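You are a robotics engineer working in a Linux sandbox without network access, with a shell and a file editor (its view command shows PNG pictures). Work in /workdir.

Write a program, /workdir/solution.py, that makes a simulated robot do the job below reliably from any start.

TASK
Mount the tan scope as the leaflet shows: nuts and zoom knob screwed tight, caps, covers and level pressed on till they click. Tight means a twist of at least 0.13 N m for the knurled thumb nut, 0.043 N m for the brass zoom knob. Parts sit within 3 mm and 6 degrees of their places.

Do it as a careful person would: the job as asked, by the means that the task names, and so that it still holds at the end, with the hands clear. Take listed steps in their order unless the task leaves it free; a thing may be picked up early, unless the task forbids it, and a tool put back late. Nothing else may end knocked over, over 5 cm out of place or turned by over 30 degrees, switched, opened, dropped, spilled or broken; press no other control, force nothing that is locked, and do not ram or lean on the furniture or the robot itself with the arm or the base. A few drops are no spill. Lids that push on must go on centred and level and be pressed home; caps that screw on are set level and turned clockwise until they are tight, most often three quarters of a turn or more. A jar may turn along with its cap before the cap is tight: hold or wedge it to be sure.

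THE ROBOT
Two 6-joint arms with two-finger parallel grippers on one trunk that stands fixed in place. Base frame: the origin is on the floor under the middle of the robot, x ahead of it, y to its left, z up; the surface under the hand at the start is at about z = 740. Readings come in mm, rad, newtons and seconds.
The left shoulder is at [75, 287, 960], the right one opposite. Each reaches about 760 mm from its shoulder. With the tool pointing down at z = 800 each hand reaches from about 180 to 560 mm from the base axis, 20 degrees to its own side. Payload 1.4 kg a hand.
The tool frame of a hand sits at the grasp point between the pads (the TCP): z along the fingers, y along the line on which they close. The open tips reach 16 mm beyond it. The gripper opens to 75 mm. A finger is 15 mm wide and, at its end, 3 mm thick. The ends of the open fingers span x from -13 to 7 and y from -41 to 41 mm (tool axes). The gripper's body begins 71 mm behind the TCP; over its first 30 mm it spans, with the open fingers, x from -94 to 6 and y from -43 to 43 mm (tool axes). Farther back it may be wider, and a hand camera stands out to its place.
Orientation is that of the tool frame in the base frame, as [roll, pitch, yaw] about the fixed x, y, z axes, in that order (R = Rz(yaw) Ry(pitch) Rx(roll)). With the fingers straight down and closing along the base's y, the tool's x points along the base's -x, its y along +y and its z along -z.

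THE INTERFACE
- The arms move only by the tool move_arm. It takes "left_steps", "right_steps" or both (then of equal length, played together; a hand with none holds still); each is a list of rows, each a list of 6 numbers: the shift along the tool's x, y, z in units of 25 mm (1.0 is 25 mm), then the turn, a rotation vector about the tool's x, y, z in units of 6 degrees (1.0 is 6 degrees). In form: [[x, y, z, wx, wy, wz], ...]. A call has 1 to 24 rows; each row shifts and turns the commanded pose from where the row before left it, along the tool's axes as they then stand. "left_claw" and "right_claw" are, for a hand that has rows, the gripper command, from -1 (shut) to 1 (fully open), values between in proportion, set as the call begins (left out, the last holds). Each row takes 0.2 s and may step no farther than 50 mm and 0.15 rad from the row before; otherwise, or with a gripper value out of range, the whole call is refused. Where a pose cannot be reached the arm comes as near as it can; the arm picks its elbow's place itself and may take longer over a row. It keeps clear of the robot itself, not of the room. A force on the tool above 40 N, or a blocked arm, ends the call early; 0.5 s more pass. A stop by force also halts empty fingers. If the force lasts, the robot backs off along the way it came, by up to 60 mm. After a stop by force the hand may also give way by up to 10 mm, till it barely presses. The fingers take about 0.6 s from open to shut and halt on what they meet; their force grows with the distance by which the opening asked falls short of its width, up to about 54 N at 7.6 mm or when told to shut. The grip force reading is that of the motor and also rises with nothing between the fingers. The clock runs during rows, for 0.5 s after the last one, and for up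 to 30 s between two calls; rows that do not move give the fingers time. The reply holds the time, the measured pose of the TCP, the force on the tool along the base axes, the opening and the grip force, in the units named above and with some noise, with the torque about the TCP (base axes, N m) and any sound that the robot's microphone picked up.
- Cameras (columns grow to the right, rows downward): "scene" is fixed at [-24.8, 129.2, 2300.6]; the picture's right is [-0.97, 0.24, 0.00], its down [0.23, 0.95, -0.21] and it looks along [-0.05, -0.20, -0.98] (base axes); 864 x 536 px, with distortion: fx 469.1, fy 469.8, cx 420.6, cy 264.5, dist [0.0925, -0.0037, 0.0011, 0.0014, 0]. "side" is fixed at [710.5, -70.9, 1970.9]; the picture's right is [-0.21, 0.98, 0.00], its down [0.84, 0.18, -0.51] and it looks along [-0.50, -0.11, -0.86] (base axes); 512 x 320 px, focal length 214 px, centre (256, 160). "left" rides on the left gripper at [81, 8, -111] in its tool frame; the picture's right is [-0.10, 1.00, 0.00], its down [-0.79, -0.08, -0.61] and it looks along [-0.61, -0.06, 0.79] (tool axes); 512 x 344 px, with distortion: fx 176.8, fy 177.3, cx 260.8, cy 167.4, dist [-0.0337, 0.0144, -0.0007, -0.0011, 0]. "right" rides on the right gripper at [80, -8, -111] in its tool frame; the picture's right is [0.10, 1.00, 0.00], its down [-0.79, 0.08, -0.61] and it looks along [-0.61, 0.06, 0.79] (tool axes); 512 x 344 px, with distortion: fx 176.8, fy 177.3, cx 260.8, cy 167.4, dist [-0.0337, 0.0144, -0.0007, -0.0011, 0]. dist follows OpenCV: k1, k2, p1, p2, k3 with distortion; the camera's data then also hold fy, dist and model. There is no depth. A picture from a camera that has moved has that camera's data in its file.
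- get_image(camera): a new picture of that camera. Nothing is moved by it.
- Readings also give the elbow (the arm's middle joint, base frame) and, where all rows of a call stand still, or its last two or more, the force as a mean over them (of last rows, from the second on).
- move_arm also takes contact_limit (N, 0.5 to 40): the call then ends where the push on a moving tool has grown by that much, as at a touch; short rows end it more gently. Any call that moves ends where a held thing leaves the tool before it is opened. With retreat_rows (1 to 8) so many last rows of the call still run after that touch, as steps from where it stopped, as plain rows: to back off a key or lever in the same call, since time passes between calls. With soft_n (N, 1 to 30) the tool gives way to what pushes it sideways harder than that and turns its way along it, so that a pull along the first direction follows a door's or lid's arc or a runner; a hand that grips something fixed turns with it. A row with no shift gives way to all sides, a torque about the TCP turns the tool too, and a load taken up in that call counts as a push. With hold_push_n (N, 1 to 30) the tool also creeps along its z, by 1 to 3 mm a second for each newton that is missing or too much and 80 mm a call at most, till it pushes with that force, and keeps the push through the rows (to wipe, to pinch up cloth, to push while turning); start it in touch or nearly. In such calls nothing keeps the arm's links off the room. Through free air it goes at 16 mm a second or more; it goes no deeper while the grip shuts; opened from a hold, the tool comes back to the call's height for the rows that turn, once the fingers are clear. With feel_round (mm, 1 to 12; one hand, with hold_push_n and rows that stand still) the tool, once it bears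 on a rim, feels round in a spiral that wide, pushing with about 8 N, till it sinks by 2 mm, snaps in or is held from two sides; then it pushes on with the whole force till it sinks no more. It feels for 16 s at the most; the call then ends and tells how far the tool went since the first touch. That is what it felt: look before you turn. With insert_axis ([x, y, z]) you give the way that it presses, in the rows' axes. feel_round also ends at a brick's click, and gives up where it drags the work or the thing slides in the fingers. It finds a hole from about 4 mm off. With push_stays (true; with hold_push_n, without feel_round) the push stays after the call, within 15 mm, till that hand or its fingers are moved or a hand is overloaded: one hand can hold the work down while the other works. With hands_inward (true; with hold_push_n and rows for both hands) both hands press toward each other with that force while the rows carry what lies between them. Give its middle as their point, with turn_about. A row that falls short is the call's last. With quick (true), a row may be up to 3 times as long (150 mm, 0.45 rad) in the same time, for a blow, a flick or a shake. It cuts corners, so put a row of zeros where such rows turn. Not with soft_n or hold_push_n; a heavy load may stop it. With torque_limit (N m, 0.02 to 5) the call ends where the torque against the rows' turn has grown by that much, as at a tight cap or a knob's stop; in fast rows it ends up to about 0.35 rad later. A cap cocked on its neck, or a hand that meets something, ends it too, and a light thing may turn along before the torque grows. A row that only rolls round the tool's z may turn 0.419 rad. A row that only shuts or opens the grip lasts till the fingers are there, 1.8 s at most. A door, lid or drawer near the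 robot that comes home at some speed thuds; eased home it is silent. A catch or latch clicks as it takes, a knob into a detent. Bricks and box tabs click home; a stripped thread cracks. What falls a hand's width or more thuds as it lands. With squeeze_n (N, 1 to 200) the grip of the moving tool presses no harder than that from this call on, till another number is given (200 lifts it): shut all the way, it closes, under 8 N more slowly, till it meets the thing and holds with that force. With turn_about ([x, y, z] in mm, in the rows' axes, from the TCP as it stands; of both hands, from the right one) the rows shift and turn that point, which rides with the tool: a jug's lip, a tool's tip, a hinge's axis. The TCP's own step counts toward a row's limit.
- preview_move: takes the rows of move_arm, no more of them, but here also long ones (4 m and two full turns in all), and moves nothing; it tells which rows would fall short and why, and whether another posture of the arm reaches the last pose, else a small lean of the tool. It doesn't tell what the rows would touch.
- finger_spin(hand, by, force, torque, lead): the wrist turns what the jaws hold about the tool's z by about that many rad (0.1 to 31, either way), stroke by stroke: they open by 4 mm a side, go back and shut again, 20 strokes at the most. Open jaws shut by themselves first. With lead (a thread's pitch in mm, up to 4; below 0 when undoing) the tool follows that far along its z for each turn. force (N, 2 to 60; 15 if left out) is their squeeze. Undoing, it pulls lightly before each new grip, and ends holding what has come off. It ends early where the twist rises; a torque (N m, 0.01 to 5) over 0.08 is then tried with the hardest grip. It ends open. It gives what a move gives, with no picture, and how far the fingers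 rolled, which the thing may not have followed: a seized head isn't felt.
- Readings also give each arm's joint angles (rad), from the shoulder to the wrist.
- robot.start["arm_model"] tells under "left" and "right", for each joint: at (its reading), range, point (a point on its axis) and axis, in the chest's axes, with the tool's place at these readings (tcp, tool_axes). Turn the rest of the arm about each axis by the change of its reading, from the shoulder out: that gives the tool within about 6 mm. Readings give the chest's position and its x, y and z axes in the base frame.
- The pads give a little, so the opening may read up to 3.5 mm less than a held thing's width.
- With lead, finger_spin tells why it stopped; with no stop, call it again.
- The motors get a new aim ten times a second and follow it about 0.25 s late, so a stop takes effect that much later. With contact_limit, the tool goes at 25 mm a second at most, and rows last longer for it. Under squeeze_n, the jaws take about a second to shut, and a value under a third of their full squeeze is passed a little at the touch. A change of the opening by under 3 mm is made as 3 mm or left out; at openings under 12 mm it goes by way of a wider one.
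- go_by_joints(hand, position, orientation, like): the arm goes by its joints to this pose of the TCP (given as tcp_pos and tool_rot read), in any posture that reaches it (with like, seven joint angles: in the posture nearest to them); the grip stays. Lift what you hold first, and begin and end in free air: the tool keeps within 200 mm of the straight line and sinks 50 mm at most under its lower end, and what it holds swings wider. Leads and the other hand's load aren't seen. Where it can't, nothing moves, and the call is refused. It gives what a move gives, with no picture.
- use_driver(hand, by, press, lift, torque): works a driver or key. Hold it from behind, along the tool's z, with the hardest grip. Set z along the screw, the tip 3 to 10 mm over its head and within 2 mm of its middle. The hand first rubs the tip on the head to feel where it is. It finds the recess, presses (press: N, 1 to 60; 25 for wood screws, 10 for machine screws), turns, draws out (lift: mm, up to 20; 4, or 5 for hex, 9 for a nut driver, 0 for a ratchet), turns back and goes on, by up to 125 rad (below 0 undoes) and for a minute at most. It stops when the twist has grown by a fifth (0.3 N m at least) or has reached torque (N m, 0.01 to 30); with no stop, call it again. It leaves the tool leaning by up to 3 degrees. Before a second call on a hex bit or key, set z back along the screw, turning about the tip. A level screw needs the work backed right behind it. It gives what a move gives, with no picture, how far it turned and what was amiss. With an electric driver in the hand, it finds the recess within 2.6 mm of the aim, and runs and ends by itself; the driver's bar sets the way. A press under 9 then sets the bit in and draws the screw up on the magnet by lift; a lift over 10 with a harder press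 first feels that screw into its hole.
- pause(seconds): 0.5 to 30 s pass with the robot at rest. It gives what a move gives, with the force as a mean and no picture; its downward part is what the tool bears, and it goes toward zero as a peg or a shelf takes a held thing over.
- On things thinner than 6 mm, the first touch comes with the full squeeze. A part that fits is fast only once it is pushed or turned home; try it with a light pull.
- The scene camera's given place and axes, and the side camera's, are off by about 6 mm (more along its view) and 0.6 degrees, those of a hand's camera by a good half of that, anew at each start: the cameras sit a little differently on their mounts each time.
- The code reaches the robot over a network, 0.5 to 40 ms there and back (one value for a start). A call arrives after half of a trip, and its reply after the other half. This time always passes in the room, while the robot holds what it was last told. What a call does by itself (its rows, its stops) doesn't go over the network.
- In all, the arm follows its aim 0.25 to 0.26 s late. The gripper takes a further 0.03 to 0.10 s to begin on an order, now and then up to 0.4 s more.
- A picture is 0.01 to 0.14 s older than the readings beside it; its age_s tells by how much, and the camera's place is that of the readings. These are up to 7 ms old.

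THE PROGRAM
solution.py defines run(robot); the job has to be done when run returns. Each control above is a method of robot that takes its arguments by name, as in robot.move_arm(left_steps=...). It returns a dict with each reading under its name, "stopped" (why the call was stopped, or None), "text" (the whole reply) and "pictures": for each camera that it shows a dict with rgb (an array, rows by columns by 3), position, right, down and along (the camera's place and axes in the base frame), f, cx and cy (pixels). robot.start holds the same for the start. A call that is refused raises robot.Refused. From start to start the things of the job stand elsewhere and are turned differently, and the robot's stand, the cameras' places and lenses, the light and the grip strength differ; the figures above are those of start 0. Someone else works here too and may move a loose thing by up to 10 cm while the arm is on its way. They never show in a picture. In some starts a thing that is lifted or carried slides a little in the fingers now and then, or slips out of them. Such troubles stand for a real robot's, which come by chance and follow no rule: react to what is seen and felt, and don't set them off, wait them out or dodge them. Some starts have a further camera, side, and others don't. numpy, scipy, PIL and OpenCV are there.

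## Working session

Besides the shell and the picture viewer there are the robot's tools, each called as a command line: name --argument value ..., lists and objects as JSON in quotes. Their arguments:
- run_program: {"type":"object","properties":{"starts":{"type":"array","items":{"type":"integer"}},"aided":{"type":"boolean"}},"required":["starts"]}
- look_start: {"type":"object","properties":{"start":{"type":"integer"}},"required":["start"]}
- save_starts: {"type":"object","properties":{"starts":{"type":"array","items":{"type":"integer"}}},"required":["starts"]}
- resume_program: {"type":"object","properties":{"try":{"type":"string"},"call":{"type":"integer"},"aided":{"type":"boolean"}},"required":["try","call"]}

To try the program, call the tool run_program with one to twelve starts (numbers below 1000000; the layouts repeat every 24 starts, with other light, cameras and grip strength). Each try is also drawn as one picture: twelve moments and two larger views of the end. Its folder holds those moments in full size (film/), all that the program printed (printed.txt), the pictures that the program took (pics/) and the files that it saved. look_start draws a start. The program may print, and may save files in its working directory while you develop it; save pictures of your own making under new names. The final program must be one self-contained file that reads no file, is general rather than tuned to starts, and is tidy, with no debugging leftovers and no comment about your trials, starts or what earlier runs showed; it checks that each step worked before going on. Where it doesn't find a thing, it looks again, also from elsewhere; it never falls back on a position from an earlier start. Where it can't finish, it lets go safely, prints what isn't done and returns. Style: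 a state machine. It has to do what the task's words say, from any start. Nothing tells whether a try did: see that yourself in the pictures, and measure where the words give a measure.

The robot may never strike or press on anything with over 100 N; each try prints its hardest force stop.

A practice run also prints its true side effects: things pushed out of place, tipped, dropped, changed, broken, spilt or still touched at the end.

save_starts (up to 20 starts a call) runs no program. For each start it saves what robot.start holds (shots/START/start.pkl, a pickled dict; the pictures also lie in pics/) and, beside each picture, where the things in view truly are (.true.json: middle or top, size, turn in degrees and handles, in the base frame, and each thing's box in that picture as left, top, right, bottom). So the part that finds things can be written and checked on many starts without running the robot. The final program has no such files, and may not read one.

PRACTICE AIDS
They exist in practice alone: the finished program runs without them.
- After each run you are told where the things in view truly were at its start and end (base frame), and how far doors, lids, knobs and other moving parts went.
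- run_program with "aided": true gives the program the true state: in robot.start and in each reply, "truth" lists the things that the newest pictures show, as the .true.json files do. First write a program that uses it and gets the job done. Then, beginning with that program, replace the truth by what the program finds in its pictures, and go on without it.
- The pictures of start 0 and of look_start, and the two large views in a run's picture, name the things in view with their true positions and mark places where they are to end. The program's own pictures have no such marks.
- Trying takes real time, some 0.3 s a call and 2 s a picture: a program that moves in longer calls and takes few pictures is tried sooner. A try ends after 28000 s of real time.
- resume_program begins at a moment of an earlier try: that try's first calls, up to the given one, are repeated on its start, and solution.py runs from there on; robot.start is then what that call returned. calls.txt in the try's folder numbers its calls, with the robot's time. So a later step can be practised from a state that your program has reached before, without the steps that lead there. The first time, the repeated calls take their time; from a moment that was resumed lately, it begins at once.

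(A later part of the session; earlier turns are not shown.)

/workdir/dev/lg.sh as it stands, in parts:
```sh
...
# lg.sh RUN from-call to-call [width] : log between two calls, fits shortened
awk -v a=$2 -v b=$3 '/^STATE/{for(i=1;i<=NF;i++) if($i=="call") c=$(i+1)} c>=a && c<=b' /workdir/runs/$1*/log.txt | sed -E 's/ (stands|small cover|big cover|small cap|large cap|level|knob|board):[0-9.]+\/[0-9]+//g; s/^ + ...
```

run_program --starts '[0,1,2,3,4,5,6,7,8,9,10,11]' --aided true

```text
start 0: the program ran to its end; ended at 736 s after 428 calls; force stops 0; side effects: none; picture: runs/026_start0/film.png
truly, at the start (base frame, mm): tan scope middle [540.0, 135.0, 789.0], turned -90.0 degrees; plain ring strap middle [587.0, -173.0, 758.0], turned -99.0 degrees; ring strap with red seat middle [443.0, -225.0, 765.0], turned -87.0 degrees; knurled thumb nut middle [502.0, -493.0, 762.0], turned 58.0 degrees; knurled thumb nut middle [512.0, -150.0, 762.0], turned 86.0 degrees; knurled thumb nut middle [546.0, -479.0, 762.0], turned 15.0 degrees; knurled thumb nut middle [551.0, -215.0, 762.0], turned 106.0 degrees; red spirit level middle [583.0, -493.0, 761.0], turned 158.0 degrees; brass zoom knob middle [410.0, -450.0, 776.0], turned -90.0 degrees; large turret cap middle [326.0, 47.0, 762.0], turned -36.0 degrees; small turret cap middle [360.0, 201.0, 766.0], turned -90.0 degrees; big lens cover middle [356.0, -244.0, 781.0], turned 0.0 degrees; small lens cover middle [371.0, 284.0, 775.0], turned 0.0 degrees; scope mount jig middle [430.0, -80.0, 789.0], turned -90.0 degrees; green work board middle [430.0, -80.0, 761.0], turned -90.0 degrees
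truly, at the end (base frame, mm): tan scope middle [430.0, -81.0, 815.0], turned -90.0 degrees; plain ring strap middle [587.0, -173.0, 758.0], turned -99.0 degrees; ring strap with red seat middle [430.0, -132.0, 825.0], turned -90.0 degrees; knurled thumb nut middle [502.0, -493.0, 762.0], turned 58.0 degrees; knurled thumb nut middle [512.0, -150.0, 762.0], turned 86.0 degrees; knurled thumb nut middle [546.0, -479.0, 762.0], turned 15.0 degrees; knurled thumb nut middle [551.0, -215.0, 762.0], turned 106.0 degrees; red spirit level middle [583.0, -493.0, 761.0], turned 158.0 degrees; brass zoom knob middle [410.0, -450.0, 776.0], turned -90.0 degrees; large turret cap middle [326.0, 47.0, 762.0], turned -36.0 degrees; small turret cap middle [360.0, 201.0, 766.0], turned -90.0 degrees; big lens cover middle [356.0, -244.0, 781.0], turned 0.0 degrees; small lens cover middle [371.0, 284.0, 775.0], turned 0.0 degrees; brass rod guide middle [565.0, 445.0, 767.0], turned -90.0 degrees; patch tin middle [565.0, 540.0, 767.0], turned -90.0 degrees
Trouble: no free way for the right hand
Trouble: no way to take the plain strap to its place
Trouble: no way to take the plain strap to its place
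Trouble: no way to take the plain strap to its place
Trouble: no way to take the plain strap to its place
Trouble: no way to take the plain strap to its place
Trouble: no way to take the plain strap to its place
Trouble: no way to take the plain strap to its place
Trouble: no way to take the plain strap to its place
Trouble: no way to take the plain strap to its place
Trouble: no way to take the plain strap to its place
Not done: plain strap
Not done: far right nut
Not done: far left nut
Not done: near right nut
Not done: near left nut
Not done: zoom knob
Not done: large cap
Not done: small cap
Not done: big cover
Not done: small cover
Not done: level

start 1: the program ran to its end; ended at 1545 s after 1061 calls; force stops 0; side effects: none; picture: runs/026_start1/film.png
truly, at the start (base frame, mm): tan scope middle [540.0, 135.0, 789.0], turned -90.0 degrees; plain ring strap middle [553.0, -84.0, 762.0], turned -178.0 degrees; ring strap with red seat middle [491.0, -254.0, 765.0], turned 4.0 degrees; knurled thumb nut middle [357.0, -60.0, 762.0], turned 103.0 degrees; knurled thumb nut middle [287.0, -225.0, 762.0], turned -31.0 degrees; knurled thumb nut middle [335.0, -427.0, 762.0], turned 100.0 degrees; knurled thumb nut middle [574.0, -206.0, 762.0], turned 53.0 degrees; red spirit level middle [443.0, -267.0, 761.0], turned -73.0 degrees; brass zoom knob middle [410.0, -450.0, 776.0], turned -90.0 degrees; large turret cap middle [317.0, 219.0, 762.0], turned 180.0 degrees; small turret cap middle [360.0, 201.0, 766.0], turned -90.0 degrees; big lens cover middle [356.0, -244.0, 781.0], turned 0.0 degrees; small lens cover middle [371.0, 284.0, 775.0], turned 0.0 degrees; scope mount jig middle [430.0, -80.0, 789.0], turned -90.0 degrees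; green work board middle [430.0, -80.0, 761.0], turned -90.0 degrees
truly, at the end (base frame, mm): tan scope middle [429.0, -80.0, 815.0], turned -89.0 degrees; plain ring strap middle [429.0, -28.0, 821.0], turned -89.0 degrees; ring strap with red seat middle [430.0, -133.0, 824.0], turned 91.0 degrees; knurled thumb nut middle [400.0, -28.0, 832.0], turned 116.0 degrees; knurled thumb nut middle [459.0, -132.0, 832.0], turned 160.0 degrees; knurled thumb nut middle [458.0, -28.0, 832.0], turned 139.0 degrees; knurled thumb nut middle [401.0, -132.0, 832.0], turned 66.0 degrees; red spirit level middle [430.0, -133.0, 842.0], turned -90.0 degrees; brass zoom knob middle [428.0, 12.0, 852.0], turned -42.0 degrees; large turret cap middle [429.0, -80.0, 841.0], turned -167.0 degrees; small turret cap middle [400.0, -80.0, 811.0], turned -89.0 degrees; big lens cover middle [431.0, -240.0, 811.0], turned 1.0 degrees; small lens cover middle [427.0, 80.0, 811.0], turned 1.0 degrees; brass rod guide middle [565.0, 445.0, 767.0], turned -90.0 degrees; patch tin middle [565.0, 540.0, 767.0], turned -90.0 degrees
Trouble: the left hand finds no hold on the work

start 2: the program ran to its end; ended at 1651 s after 1175 calls; force stops 0; side effects: none; picture: runs/026_start2/film.png
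truly, at the start (base frame, mm): tan scope middle [540.0, 185.0, 789.0], turned -90.0 degrees; plain ring strap middle [407.0, -266.0, 762.0], turned -179.0 degrees; ring strap with red seat middle [572.0, -38.0, 765.0], turned 141.0 degrees; knurled thumb nut middle [489.0, -278.0, 762.0], turned -65.0 degrees; knurled thumb nut middle [302.0, -1.0, 762.0], turned 64.0 degrees; knurled thumb nut middle [365.0, -377.0, 762.0], turned -26.0 degrees; knurled thumb nut middle [342.0, -143.0, 762.0], turned 19.0 degrees; red spirit level middle [440.0, -430.0, 761.0], turned 91.0 degrees; brass zoom knob middle [410.0, -400.0, 776.0], turned -90.0 degrees; large turret cap middle [460.0, 348.0, 762.0], turned -77.0 degrees; small turret cap middle [360.0, 251.0, 766.0], turned -90.0 degrees; big lens cover middle [356.0, -194.0, 781.0], turned 0.0 degrees; small lens cover middle [371.0, 334.0, 775.0], turned 0.0 degrees; scope mount jig middle [430.0, -30.0, 789.0], turned -90.0 degrees; green work board middle [430.0, -30.0, 761.0], turned -90.0 degrees
truly, at the end (base frame, mm): tan scope middle [428.0, -32.0, 815.0], turned -89.0 degrees; plain ring strap middle [426.0, 22.0, 821.0], turned -89.0 degrees; ring strap with red seat middle [429.0, -83.0, 824.0], turned 91.0 degrees; knurled thumb nut middle [400.0, -83.0, 832.0], turned 101.0 degrees; knurled thumb nut middle [455.0, 22.0, 832.0], turned 167.0 degrees; knurled thumb nut middle [458.0, -82.0, 832.0], turned 135.0 degrees; knurled thumb nut middle [398.0, 21.0, 832.0], turned 68.0 degrees; red spirit level middle [429.0, -83.0, 842.0], turned 91.0 degrees; brass zoom knob middle [425.0, 60.0, 852.0], turned 30.0 degrees; large turret cap middle [428.0, -32.0, 841.0], turned 159.0 degrees; small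 turret cap middle [399.0, -33.0, 811.0], turned -89.0 degrees; big lens cover middle [432.0, -192.0, 811.0], turned 1.0 degrees; small lens cover middle [424.0, 128.0, 811.0], turned 1.0 degrees; brass rod guide middle [565.0, 495.0, 767.0], turned -90.0 degrees; patch tin middle [565.0, 590.0, 767.0], turned -90.0 degrees
Trouble: no free way for the right hand

start 3: the program ran to its end; ended at 1996 s after 1600 calls; force stops 0; side effects: none; picture: runs/026_start3/film.png
truly, at the start (base frame, mm): tan scope middle [540.0, 285.0, 789.0], turned -90.0 degrees; plain ring strap middle [590.0, 9.0, 758.0], turned -26.0 degrees; ring strap with red seat middle [504.0, -92.0, 765.0], turned -84.0 degrees; knurled thumb nut middle [468.0, -189.0, 762.0], turned 91.0 degrees; knurled thumb nut middle [590.0, -88.0, 762.0], turned 98.0 degrees; knurled thumb nut middle [329.0, -252.0, 762.0], turned -67.0 degrees; knurled thumb nut middle [291.0, -41.0, 762.0], turned 71.0 degrees; red spirit level middle [476.0, -323.0, 761.0], turned 99.0 degrees; brass zoom knob middle [410.0, -300.0, 776.0], turned -90.0 degrees; large turret cap middle [293.0, 94.0, 762.0], turned -90.0 degrees; small turret cap middle [360.0, 351.0, 766.0], turned -90.0 degrees; big lens cover middle [356.0, -94.0, 781.0], turned 0.0 degrees; small lens cover middle [371.0, 434.0, 775.0], turned 0.0 degrees; scope mount jig middle [430.0, 70.0, 789.0], turned -90.0 degrees; green work board middle [430.0, 70.0, 761.0], turned -90.0 degrees
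truly, at the end (base frame, mm): tan scope middle [430.0, 72.0, 815.0], turned -90.0 degrees; plain ring strap middle [429.0, 122.0, 821.0], turned -90.0 degrees; ring strap with red seat middle [430.0, 18.0, 824.0], turned -90.0 degrees; knurled thumb nut middle [401.0, 18.0, 832.0], turned 127.0 degrees; knurled thumb nut middle [400.0, 122.0, 832.0], turned -141.0 degrees; knurled thumb nut middle [459.0, 19.0, 832.0], turned 159.0 degrees; knurled thumb nut middle [458.0, 123.0, 832.0], turned 138.0 degrees; red spirit level middle [430.0, 19.0, 843.0], turned 90.0 degrees; brass zoom knob middle [429.0, 164.0, 852.0], turned 37.0 degrees; large turret cap middle [430.0, 72.0, 841.0], turned 111.0 degrees; small turret cap middle [399.0, 72.0, 811.0], turned -90.0 degrees; big lens cover middle [431.0, -88.0, 811.0], turned 0.0 degrees; small lens cover middle [429.0, 232.0, 811.0], turned 0.0 degrees; brass rod guide middle [565.0, 595.0, 767.0], turned -90.0 degrees; patch tin middle [565.0, 690.0, 767.0], turned -90.0 degrees
Trouble: no free way for the right hand
Trouble: no free way for the right hand
Trouble: the right hand finds no hold on the work
Trouble: the right hand finds no hold on the work

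start 4: the program ran to its end; ended at 1830 s after 1324 calls; force stops 0; side effects: none; picture: runs/026_start4/film.png
truly, at the start (base frame, mm): tan scope middle [540.0, 185.0, 789.0], turned -90.0 degrees; plain ring strap middle [471.0, -330.0, 762.0], turned 3.0 degrees; ring strap with red seat middle [366.0, -393.0, 765.0], turned 171.0 degrees; knurled thumb nut middle [357.0, -53.0, 762.0], turned 59.0 degrees; knurled thumb nut middle [266.0, -22.0, 755.0], turned -166.0 degrees; knurled thumb nut middle [468.0, -214.0, 762.0], turned 42.0 degrees; knurled thumb nut middle [553.0, -171.0, 762.0], turned -28.0 degrees; red spirit level middle [605.0, -359.0, 748.0], turned 28.0 degrees; brass zoom knob middle [410.0, -400.0, 776.0], turned -90.0 degrees; large turret cap middle [443.0, 233.0, 762.0], turned -141.0 degrees; small turret cap middle [360.0, 251.0, 766.0], turned -90.0 degrees; big lens cover middle [356.0, -194.0, 781.0], turned 0.0 degrees; small lens cover middle [371.0, 334.0, 775.0], turned 0.0 degrees; scope mount jig middle [430.0, -30.0, 789.0], turned -90.0 degrees; green work board middle [430.0, -30.0, 761.0], turned -90.0 degrees; brass rod guide middle [565.0, 495.0, 767.0], turned -90.0 degrees
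truly, at the end (base frame, mm): tan scope middle [430.0, -30.0, 815.0], turned -90.0 degrees; plain ring strap middle [430.0, 22.0, 821.0], turned 90.0 degrees; ring strap with red seat middle [430.0, -82.0, 824.0], turned -90.0 degrees; knurled thumb nut middle [459.0, 23.0, 832.0], turned 89.0 degrees; knurled thumb nut middle [401.0, -82.0, 832.0], turned 164.0 degrees; knurled thumb nut middle [459.0, -81.0, 832.0], turned 137.0 degrees; knurled thumb nut middle [401.0, 22.0, 832.0], turned 177.0 degrees; red spirit level middle [492.0, -254.0, 760.0], turned 119.0 degrees; brass zoom knob middle [429.0, 62.0, 852.0], turned 27.0 degrees; large turret cap middle [430.0, -30.0, 841.0], turned -10.0 degrees; small turret cap middle [400.0, -30.0, 811.0], turned -90.0 degrees; big lens cover middle [430.0, -190.0, 811.0], turned 0.0 degrees; small lens cover middle [429.0, 130.0, 811.0], turned 0.0 degrees; brass rod guide middle [565.0, 495.0, 767.0], turned -90.0 degrees; patch tin middle [565.0, 590.0, 767.0], turned -90.0 degrees
Trouble: the left arm was stopped on its way
Trouble: no way to take the level to its place
Trouble: no way to take the level to its place
Trouble: no way to take the level to its place
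Trouble: no way to take the level to its place
Trouble: no way to take the level to its place
Trouble: no way to take the level to its place
Trouble: no way to take the level to its place
Trouble: no way to take the level to its place
Trouble: no way to take the level to its place
Trouble: no way to take the level to its place
Not done: level

start 5: the program ran to its end; ended at 1513 s after 1090 calls; force stops 0; side effects: none; picture: runs/026_start5/film.png
truly, at the start (base frame, mm): tan scope middle [540.0, 185.0, 789.0], turned -90.0 degrees; plain ring strap middle [558.0, -193.0, 762.0], turned -9.0 degrees; ring strap with red seat middle [299.0, -264.0, 765.0], turned -47.0 degrees; knurled thumb nut middle [492.0, -382.0, 762.0], turned 80.0 degrees; knurled thumb nut middle [491.0, -326.0, 762.0], turned 104.0 degrees; knurled thumb nut middle [564.0, -375.0, 762.0], turned -3.0 degrees; knurled thumb nut middle [529.0, -483.0, 750.0], turned -133.0 degrees; red spirit level middle [311.0, -379.0, 761.0], turned 65.0 degrees; brass zoom knob middle [410.0, -400.0, 776.0], turned -90.0 degrees; large turret cap middle [439.0, 176.0, 762.0], turned 38.0 degrees; small turret cap middle [360.0, 251.0, 766.0], turned -90.0 degrees; big lens cover middle [356.0, -194.0, 781.0], turned 0.0 degrees; small lens cover middle [371.0, 334.0, 775.0], turned 0.0 degrees; scope mount jig middle [430.0, -30.0, 789.0], turned -90.0 degrees; green work board middle [430.0, -30.0, 761.0], turned -90.0 degrees
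truly, at the end (base frame, mm): tan scope middle [429.0, -29.0, 815.0], turned -90.0 degrees; plain ring strap middle [429.0, 22.0, 821.0], turned -90.0 degrees; ring strap with red seat middle [430.0, -82.0, 824.0], turned -90.0 degrees; knurled thumb nut middle [458.0, 23.0, 832.0], turned 178.0 degrees; knurled thumb nut middle [401.0, -81.0, 832.0], turned 135.0 degrees; knurled thumb nut middle [459.0, -81.0, 832.0], turned 174.0 degrees; knurled thumb nut middle [400.0, 23.0, 832.0], turned -104.0 degrees; red spirit level middle [430.0, -82.0, 842.0], turned 90.0 degrees; brass zoom knob middle [429.0, 63.0, 852.0], turned -30.0 degrees; large turret cap middle [429.0, -29.0, 841.0], turned 28.0 degrees; small turret cap middle [400.0, -29.0, 811.0], turned -90.0 degrees; big lens cover middle [430.0, -189.0, 811.0], turned 0.0 degrees; small lens cover middle [429.0, 131.0, 811.0], turned 0.0 degrees; brass rod guide middle [565.0, 495.0, 767.0], turned -90.0 degrees; patch tin middle [565.0, 590.0, 767.0], turned -90.0 degrees
Trouble: no free way for the right hand

start 6: the program ran to its end; ended at 1719 s after 1349 calls; force stops 0; side effects: none; picture: runs/026_start6/film.png
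truly, at the start (base frame, mm): tan scope middle [540.0, 85.0, 789.0], turned -90.0 degrees; plain ring strap middle [559.0, -255.0, 762.0], turned 36.0 degrees; ring strap with red seat middle [309.0, -143.0, 765.0], turned 162.0 degrees; knurled thumb nut middle [394.0, -366.0, 762.0], turned -15.0 degrees; knurled thumb nut middle [319.0, -217.0, 762.0], turned 61.0 degrees; knurled thumb nut middle [477.0, -529.0, 762.0], turned 35.0 degrees; knurled thumb nut middle [478.0, -357.0, 762.0], turned -22.0 degrees; red spirit level middle [307.0, -487.0, 761.0], turned 0.0 degrees; brass zoom knob middle [410.0, -500.0, 776.0], turned -90.0 degrees; large turret cap middle [557.0, -115.0, 762.0], turned -107.0 degrees; small turret cap middle [360.0, 151.0, 766.0], turned -90.0 degrees; big lens cover middle [356.0, -294.0, 781.0], turned 0.0 degrees; small lens cover middle [371.0, 234.0, 775.0], turned 0.0 degrees; scope mount jig middle [430.0, -130.0, 789.0], turned -90.0 degrees; green work board middle [430.0, -130.0, 761.0], turned -90.0 degrees
truly, at the end (base frame, mm): tan scope middle [430.0, -130.0, 815.0], turned -90.0 degrees; plain ring strap middle [429.0, -78.0, 821.0], turned 90.0 degrees; ring strap with red seat middle [430.0, -183.0, 824.0], turned 90.0 degrees; knurled thumb nut middle [400.0, -78.0, 832.0], turned 128.0 degrees; knurled thumb nut middle [401.0, -182.0, 832.0], turned 109.0 degrees; knurled thumb nut middle [458.0, -78.0, 832.0], turned 118.0 degrees; knurled thumb nut middle [459.0, -182.0, 832.0], turned 148.0 degrees; red spirit level middle [430.0, -183.0, 842.0], turned 90.0 degrees; brass zoom knob middle [429.0, -38.0, 852.0], turned -41.0 degrees; large turret cap middle [429.0, -130.0, 841.0], turned -88.0 degrees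; small turret cap middle [400.0, -130.0, 811.0], turned -90.0 degrees; big lens cover middle [431.0, -290.0, 811.0], turned 0.0 degrees; small lens cover middle [429.0, 31.0, 811.0], turned 0.0 degrees; patch tin middle [565.0, 490.0, 767.0], turned -90.0 degrees; brass rod guide middle [565.0, 395.0, 767.0], turned -90.0 degrees; scope mount jig middle [430.0, -130.0, 789.0], turned -90.0 degrees
Trouble: no free way for the right hand
Trouble: the left hand finds no hold on the work

start 7: the program ran to its end; ended at 1715 s after 1271 calls; force stops 0; side effects: none; picture: runs/026_start7/film.png
truly, at the start (base frame, mm): tan scope middle [490.0, 135.0, 789.0], turned -90.0 degrees; plain ring strap middle [463.0, -164.0, 762.0], turned -17.0 degrees; ring strap with red seat middle [248.0, -319.0, 765.0], turned -126.0 degrees; knurled thumb nut middle [274.0, -410.0, 762.0], turned 83.0 degrees; knurled thumb nut middle [250.0, -186.0, 762.0], turned -2.0 degrees; knurled thumb nut middle [449.0, -501.0, 762.0], turned 4.0 degrees; knurled thumb nut middle [321.0, -479.0, 762.0], turned -25.0 degrees; red spirit level middle [525.0, -121.0, 761.0], turned 39.0 degrees; brass zoom knob middle [360.0, -450.0, 776.0], turned -90.0 degrees; large turret cap middle [269.0, 174.0, 762.0], turned 0.0 degrees; small turret cap middle [310.0, 201.0, 766.0], turned -90.0 degrees; big lens cover middle [306.0, -244.0, 781.0], turned 0.0 degrees; small lens cover middle [321.0, 284.0, 775.0], turned 0.0 degrees; scope mount jig middle [380.0, -80.0, 789.0], turned -90.0 degrees; green work board middle [380.0, -80.0, 761.0], turned -90.0 degrees; scope leaflet middle [696.0, -87.0, 873.0], turned -84.0 degrees
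truly, at the end (base frame, mm): tan scope middle [378.0, -82.0, 815.0], turned -88.0 degrees; plain ring strap middle [376.0, -29.0, 821.0], turned -88.0 degrees; ring strap with red seat middle [379.0, -133.0, 824.0], turned -88.0 degrees; knurled thumb nut middle [408.0, -132.0, 832.0], turned 131.0 degrees; knurled thumb nut middle [350.0, -134.0, 832.0], turned 97.0 degrees; knurled thumb nut middle [405.0, -28.0, 832.0], turned 134.0 degrees; knurled thumb nut middle [347.0, -30.0, 832.0], turned -142.0 degrees; red spirit level middle [379.0, -133.0, 842.0], turned -89.0 degrees; brass zoom knob middle [375.0, 10.0, 852.0], turned 54.0 degrees; large turret cap middle [377.0, -82.0, 841.0], turned 171.0 degrees; small turret cap middle [349.0, -83.0, 811.0], turned -88.0 degrees; big lens cover middle [383.0, -242.0, 811.0], turned 2.0 degrees; small lens cover middle [373.0, 78.0, 811.0], turned 2.0 degrees; brass rod guide middle [515.0, 445.0, 767.0], turned -90.0 degrees; patch tin middle [515.0, 540.0, 767.0], turned -90.0 degrees; yellow spout cap middle [610.0, 465.0, 772.0], turned -90.0 degrees
Trouble: the left hand finds no hold on the work
Trouble: the left hand finds no hold on the work
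Trouble: the right arm was stopped on its way

start 8: the program ran to its end; ended at 1485 s after 1111 calls; force stops 0; side effects: none; picture: runs/026_start8/film.png
truly, at the start (base frame, mm): tan scope middle [490.0, 285.0, 789.0], turned -90.0 degrees; plain ring strap middle [245.0, -183.0, 762.0], turned -152.0 degrees; ring strap with red seat middle [472.0, -61.0, 765.0], turned -158.0 degrees; knurled thumb nut middle [536.0, 74.0, 762.0], turned -49.0 degrees; knurled thumb nut middle [447.0, -297.0, 762.0], turned 23.0 degrees; knurled thumb nut middle [378.0, -347.0, 762.0], turned -29.0 degrees; knurled thumb nut middle [438.0, -348.0, 762.0], turned 8.0 degrees; red spirit level middle [296.0, -263.0, 761.0], turned -61.0 degrees; brass zoom knob middle [360.0, -300.0, 776.0], turned -90.0 degrees; large turret cap middle [227.0, 67.0, 762.0], turned -65.0 degrees; small turret cap middle [310.0, 351.0, 766.0], turned -90.0 degrees; big lens cover middle [306.0, -94.0, 781.0], turned 0.0 degrees; small lens cover middle [321.0, 434.0, 775.0], turned 0.0 degrees; scope mount jig middle [380.0, 70.0, 789.0], turned -90.0 degrees; green work board middle [380.0, 70.0, 761.0], turned -90.0 degrees
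truly, at the end (base frame, mm): tan scope middle [379.0, 72.0, 815.0], turned -89.0 degrees; plain ring strap middle [378.0, 123.0, 821.0], turned -89.0 degrees; ring strap with red seat middle [379.0, 19.0, 824.0], turned -89.0 degrees; knurled thumb nut middle [349.0, 122.0, 832.0], turned 64.0 degrees; knurled thumb nut middle [350.0, 18.0, 832.0], turned -180.0 degrees; knurled thumb nut middle [408.0, 19.0, 832.0], turned 135.0 degrees; knurled thumb nut middle [407.0, 123.0, 832.0], turned 127.0 degrees; red spirit level middle [296.0, -263.0, 761.0], turned -61.0 degrees; brass zoom knob middle [378.0, 164.0, 852.0], turned 39.0 degrees; large turret cap middle [379.0, 72.0, 841.0], turned -135.0 degrees; small turret cap middle [397.0, 334.0, 766.0], turned -75.0 degrees; big lens cover middle [306.0, -94.0, 781.0], turned 0.0 degrees; small lens cover middle [321.0, 434.0, 775.0], turned 0.0 degrees; brass rod guide middle [515.0, 595.0, 767.0], turned -90.0 degrees; patch tin middle [515.0, 690.0, 767.0], turned -90.0 degrees; wooden rod handle middle [660.0, 545.0, 811.0], turned -90.0 degrees
Trouble: no free way for the right hand
Trouble: no free way for the right hand
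Trouble: no free way for the right hand
Trouble: no way to take the small cap to its place
Trouble: no way to take the small cap to its place
Trouble: no way to take the small cap to its place
Trouble: no way to take the small cap to its place
Trouble: no way to take the small cap to its place
Trouble: no way to take the small cap to its place
Trouble: no way to take the small cap to its place
Trouble: no way to take the small cap to its place
Trouble: no way to take the small cap to its place
Trouble: no way to take the small cap to its place
Not done: small cap
Not done: big cover
Not done: small cover
Not done: level

start 9: the program ran to its end; ended at 363 s after 226 calls; force stops 0; side effects: none; picture: runs/026_start9/film.png
truly, at the start (base frame, mm): tan scope middle [490.0, 185.0, 789.0], turned -90.0 degrees; plain ring strap middle [559.0, -472.0, 750.0], turned 1.0 degrees; ring strap with red seat middle [276.0, -288.0, 765.0], turned -142.0 degrees; knurled thumb nut middle [498.0, -101.0, 762.0], turned 50.0 degrees; knurled thumb nut middle [287.0, -149.0, 762.0], turned 75.0 degrees; knurled thumb nut middle [302.0, -31.0, 762.0], turned 41.0 degrees; knurled thumb nut middle [258.0, -353.0, 762.0], turned 99.0 degrees; red spirit level middle [402.0, -274.0, 761.0], turned 94.0 degrees; brass zoom knob middle [360.0, -400.0, 776.0], turned -90.0 degrees; large turret cap middle [239.0, 168.0, 762.0], turned 162.0 degrees; small turret cap middle [310.0, 251.0, 766.0], turned -90.0 degrees; big lens cover middle [306.0, -194.0, 781.0], turned 0.0 degrees; small lens cover middle [321.0, 334.0, 775.0], turned 0.0 degrees; scope mount jig middle [380.0, -30.0, 789.0], turned -90.0 degrees; green work board middle [380.0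, -30.0, 761.0], turned -90.0 degrees
truly, at the end (base frame, mm): tan scope middle [380.0, -29.0, 815.0], turned -90.0 degrees; plain ring strap middle [559.0, -472.0, 750.0], turned 1.0 degrees; ring strap with red seat middle [380.0, -81.0, 825.0], turned -90.0 degrees; knurled thumb nut middle [498.0, -101.0, 762.0], turned 50.0 degrees; knurled thumb nut middle [287.0, -149.0, 762.0], turned 75.0 degrees; knurled thumb nut middle [302.0, -31.0, 762.0], turned 41.0 degrees; knurled thumb nut middle [258.0, -353.0, 762.0], turned 99.0 degrees; red spirit level middle [402.0, -274.0, 761.0], turned 94.0 degrees; brass zoom knob middle [360.0, -400.0, 776.0], turned -90.0 degrees; large turret cap middle [239.0, 168.0, 762.0], turned 162.0 degrees; small turret cap middle [310.0, 251.0, 766.0], turned -90.0 degrees; big lens cover middle [306.0, -194.0, 781.0], turned 0.0 degrees; small lens cover middle [321.0, 334.0, 775.0], turned 0.0 degrees; brass rod guide middle [515.0, 495.0, 767.0], turned -90.0 degrees; patch tin middle [515.0, 590.0, 767.0], turned -90.0 degrees; yellow spout cap middle [610.0, 515.0, 772.0], turned -90.0 degrees
Trouble: no way to take the plain strap to its place
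Not found: plain strap
Not found: plain strap
Not found: plain strap
Not done: plain strap
Not done: far right nut
Not done: far left nut
Not done: near right nut
Not done: near left nut
Not done: zoom knob
Not done: large cap
Not done: small cap
Not done: big cover
Not done: small cover
Not done: level

start 10: the program ran to its end; ended at 1556 s after 1046 calls; force stops 0; side effects: none; picture: runs/026_start10/film.png
truly, at the start (base frame, mm): tan scope middle [490.0, 85.0, 789.0], turned -90.0 degrees; plain ring strap middle [242.0, -183.0, 762.0], turned 46.0 degrees; ring strap with red seat middle [509.0, -115.0, 765.0], turned -85.0 degrees; knurled thumb nut middle [244.0, -392.0, 762.0], turned 90.0 degrees; knurled thumb nut middle [486.0, -276.0, 762.0], turned 30.0 degrees; knurled thumb nut middle [514.0, -398.0, 762.0], turned 15.0 degrees; knurled thumb nut middle [511.0, -180.0, 762.0], turned -50.0 degrees; red spirit level middle [529.0, -338.0, 761.0], turned -54.0 degrees; brass zoom knob middle [360.0, -500.0, 776.0], turned -90.0 degrees; large turret cap middle [274.0, -61.0, 762.0], turned 43.0 degrees; small turret cap middle [310.0, 151.0, 766.0], turned -90.0 degrees; big lens cover middle [306.0, -294.0, 781.0], turned 0.0 degrees; small lens cover middle [321.0, 234.0, 775.0], turned 0.0 degrees; scope mount jig middle [380.0, -130.0, 789.0], turned -90.0 degrees; green work board middle [380.0, -130.0, 761.0], turned -90.0 degrees; scope leaflet middle [688.0, -24.0, 873.0], turned -82.0 degrees
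truly, at the end (base frame, mm): tan scope middle [378.0, -123.0, 815.0], turned -90.0 degrees; plain ring strap middle [378.0, -77.0, 821.0], turned -90.0 degrees; ring strap with red seat middle [378.0, -182.0, 824.0], turned -90.0 degrees; knurled thumb nut middle [407.0, -181.0, 832.0], turned 118.0 degrees; knurled thumb nut middle [349.0, -181.0, 832.0], turned 157.0 degrees; knurled thumb nut middle [407.0, -77.0, 832.0], turned 150.0 degrees; knurled thumb nut middle [349.0, -77.0, 832.0], turned -133.0 degrees; red spirit level middle [378.0, -182.0, 842.0], turned -90.0 degrees; brass zoom knob middle [377.0, -31.0, 852.0], turned 29.0 degrees; large turret cap middle [377.0, -123.0, 841.0], turned -139.0 degrees; small turret cap middle [348.0, -123.0, 811.0], turned -90.0 degrees; big lens cover middle [377.0, -283.0, 811.0], turned 0.0 degrees; small lens cover middle [378.0, 37.0, 811.0], turned 0.0 degrees; patch tin middle [515.0, 490.0, 767.0], turned -90.0 degrees; brass rod guide middle [515.0, 395.0, 767.0], turned -90.0 degrees; yellow spout cap middle [610.0, 415.0, 772.0], turned -90.0 degrees
Trouble: no free way for the right hand
Trouble: the left hand finds no hold on the work
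Trouble: the left hand finds no hold on the work
Trouble: the left hand finds no hold on the work
Seems out of place: zoom knob
Seems out of place: large cap
Seems out of place: small cap
Seems out of place: big cover

start 11: the program ran to its end; ended at 1691 s after 1179 calls; force stops 0; side effects: none; picture: runs/026_start11/film.png
truly, at the start (base frame, mm): tan scope middle [540.0, 135.0, 789.0], turned -90.0 degrees; plain ring strap middle [396.0, -369.0, 762.0], turned -41.0 degrees; ring strap with red seat middle [560.0, -403.0, 765.0], turned -55.0 degrees; knurled thumb nut middle [267.0, -288.0, 755.0], turned 164.0 degrees; knurled thumb nut middle [302.0, -152.0, 762.0], turned 66.0 degrees; knurled thumb nut middle [250.0, -109.0, 750.0], turned -114.0 degrees; knurled thumb nut middle [541.0, -46.0, 762.0], turned -27.0 degrees; red spirit level middle [328.0, -314.0, 761.0], turned 5.0 degrees; brass zoom knob middle [410.0, -450.0, 776.0], turned -90.0 degrees; large turret cap middle [514.0, -120.0, 762.0], turned -144.0 degrees; small turret cap middle [360.0, 201.0, 766.0], turned -90.0 degrees; big lens cover middle [356.0, -244.0, 781.0], turned 0.0 degrees; small lens cover middle [371.0, 284.0, 775.0], turned 0.0 degrees; scope mount jig middle [430.0, -80.0, 789.0], turned -90.0 degrees; green work board middle [430.0, -80.0, 761.0], turned -90.0 degrees
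truly, at the end (base frame, mm): tan scope middle [421.0, -54.0, 815.0], turned -90.0 degrees; plain ring strap middle [422.0, -4.0, 821.0], turned -90.0 degrees; ring strap with red seat middle [421.0, -108.0, 824.0], turned 90.0 degrees; knurled thumb nut middle [392.0, -107.0, 832.0], turned 81.0 degrees; knurled thumb nut middle [450.0, -107.0, 832.0], turned 137.0 degrees; knurled thumb nut middle [451.0, -3.0, 832.0], turned -54.0 degrees; knurled thumb nut middle [393.0, -3.0, 832.0], turned 132.0 degrees; red spirit level middle [421.0, -108.0, 842.0], turned 89.0 degrees; brass zoom knob middle [422.0, 38.0, 852.0], turned -50.0 degrees; large turret cap middle [421.0, -54.0, 841.0], turned -60.0 degrees; small turret cap middle [392.0, -54.0, 810.0], turned -90.0 degrees; big lens cover middle [421.0, -214.0, 811.0], turned 0.0 degrees; small lens cover middle [422.0, 106.0, 811.0], turned 0.0 degrees; brass rod guide middle [565.0, 445.0, 767.0], turned -90.0 degrees; patch tin middle [565.0, 540.0, 767.0], turned -90.0 degrees
Trouble: the nut slipped out
Trouble: the left hand finds no hold on the work
Trouble: the left hand finds no hold on the work
Trouble: the left hand finds no hold on the work
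```

```bash
cd /workdir; for s in 12 13 16 17 18 19 20 21 22 23 14 15; do echo "== $s: $(sort /tmp/f$s.txt | grep -v 'Not done' | uniq -c | tr '\n' ';') $(grep END /tmp/fake_start$s/log.txt | cut -c1-40)"; done; for s in 0 1 2 3 4 5 6 7 8 9 10 11; do echo "== $s $(grep -E 'END|RSS' runs/026_start$s/log.txt | sed 's/\[.*\]//' | tr '\n' ' ') False: $(grep -c 'ENTER.*False' runs/026_start$s/log.txt)"; grep 'ENTER.*False' runs/026_start$s/log.txt | sed -E 's/ENTER (.*) False.*/\1/' | uniq -c | tr '\n' ';'; echo; done
```

```text
== 12:       2 Trouble: no free way for the right hand; END [] t 1073 calls 861 cpu 82
== 13:       1 Trouble: no free way for the right hand; END [] t 1088 calls 866 cpu 102
== 16:  END [] t 989 calls 782 cpu 89
== 17:  END [] t 1113 calls 913 cpu 100
== 18:  END [] t 1073 calls 856 cpu 94
== 19:       2 Trouble: no free way for the right hand; END [] t 1070 calls 864 cpu 97
== 20:  END [] t 1088 calls 877 cpu 109
== 21:  END [] t 1085 calls 882 cpu 92
== 22:       1 Trouble: no free way for the right hand; END [] t 1079 calls 861 cpu 100
== 23:  END [] t 1121 calls 901 cpu 117
== 14:      10 Trouble: no way to take the nut to its place; END ['near left nut', 'zoom knob', 'larg
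== 15:      10 Trouble: no way to take the nut to its place; END ['near left nut', 'zoom knob', 'larg
== 0 END  t 736 calls 428 cpu 221 RSS 161  False: 1
      1   scope;
== 1 END  t 1544 calls 1061 cpu 106 RSS 154  False: 1
      1   big cover;
== 2 END  t 1651 calls 1175 cpu 117 RSS 157  False: 4
      1   far right nut;      1   big cover;      2   small cover;
== 3 END  t 1996 calls 1600 cpu 142 RSS 155  False: 15
      2   scope;      9   near right nut;      3   zoom knob;      1   small cover;
== 4 END  t 1830 calls 1324 cpu 150 RSS 155  False: 1
      1   zoom knob;
== 5 END  t 1513 calls 1090 cpu 97 RSS 153  False: 3
      3   near left nut;
== 6 END  t 1719 calls 1349 cpu 123 RSS 154  False: 11
      9   near left nut;      2   big cover;
== 7 END  t 1714 calls 1271 cpu 124 RSS 154  False: 8
      7   big cover;      1   small cover;
== 8 END  t 1485 calls 1111 cpu 123 RSS 156  False: 5
      3   near left nut;      2   zoom knob;
== 9 END  t 363 calls 226 cpu 82 RSS 159  False: 0

== 10 END  t 1556 calls 1046 cpu 111 RSS 155  False: 0

== 11 END  t 1691 calls 1179 cpu 125 RSS 156  False: 4
      1   near left nut;      2   big cover;      1   small cover;
```

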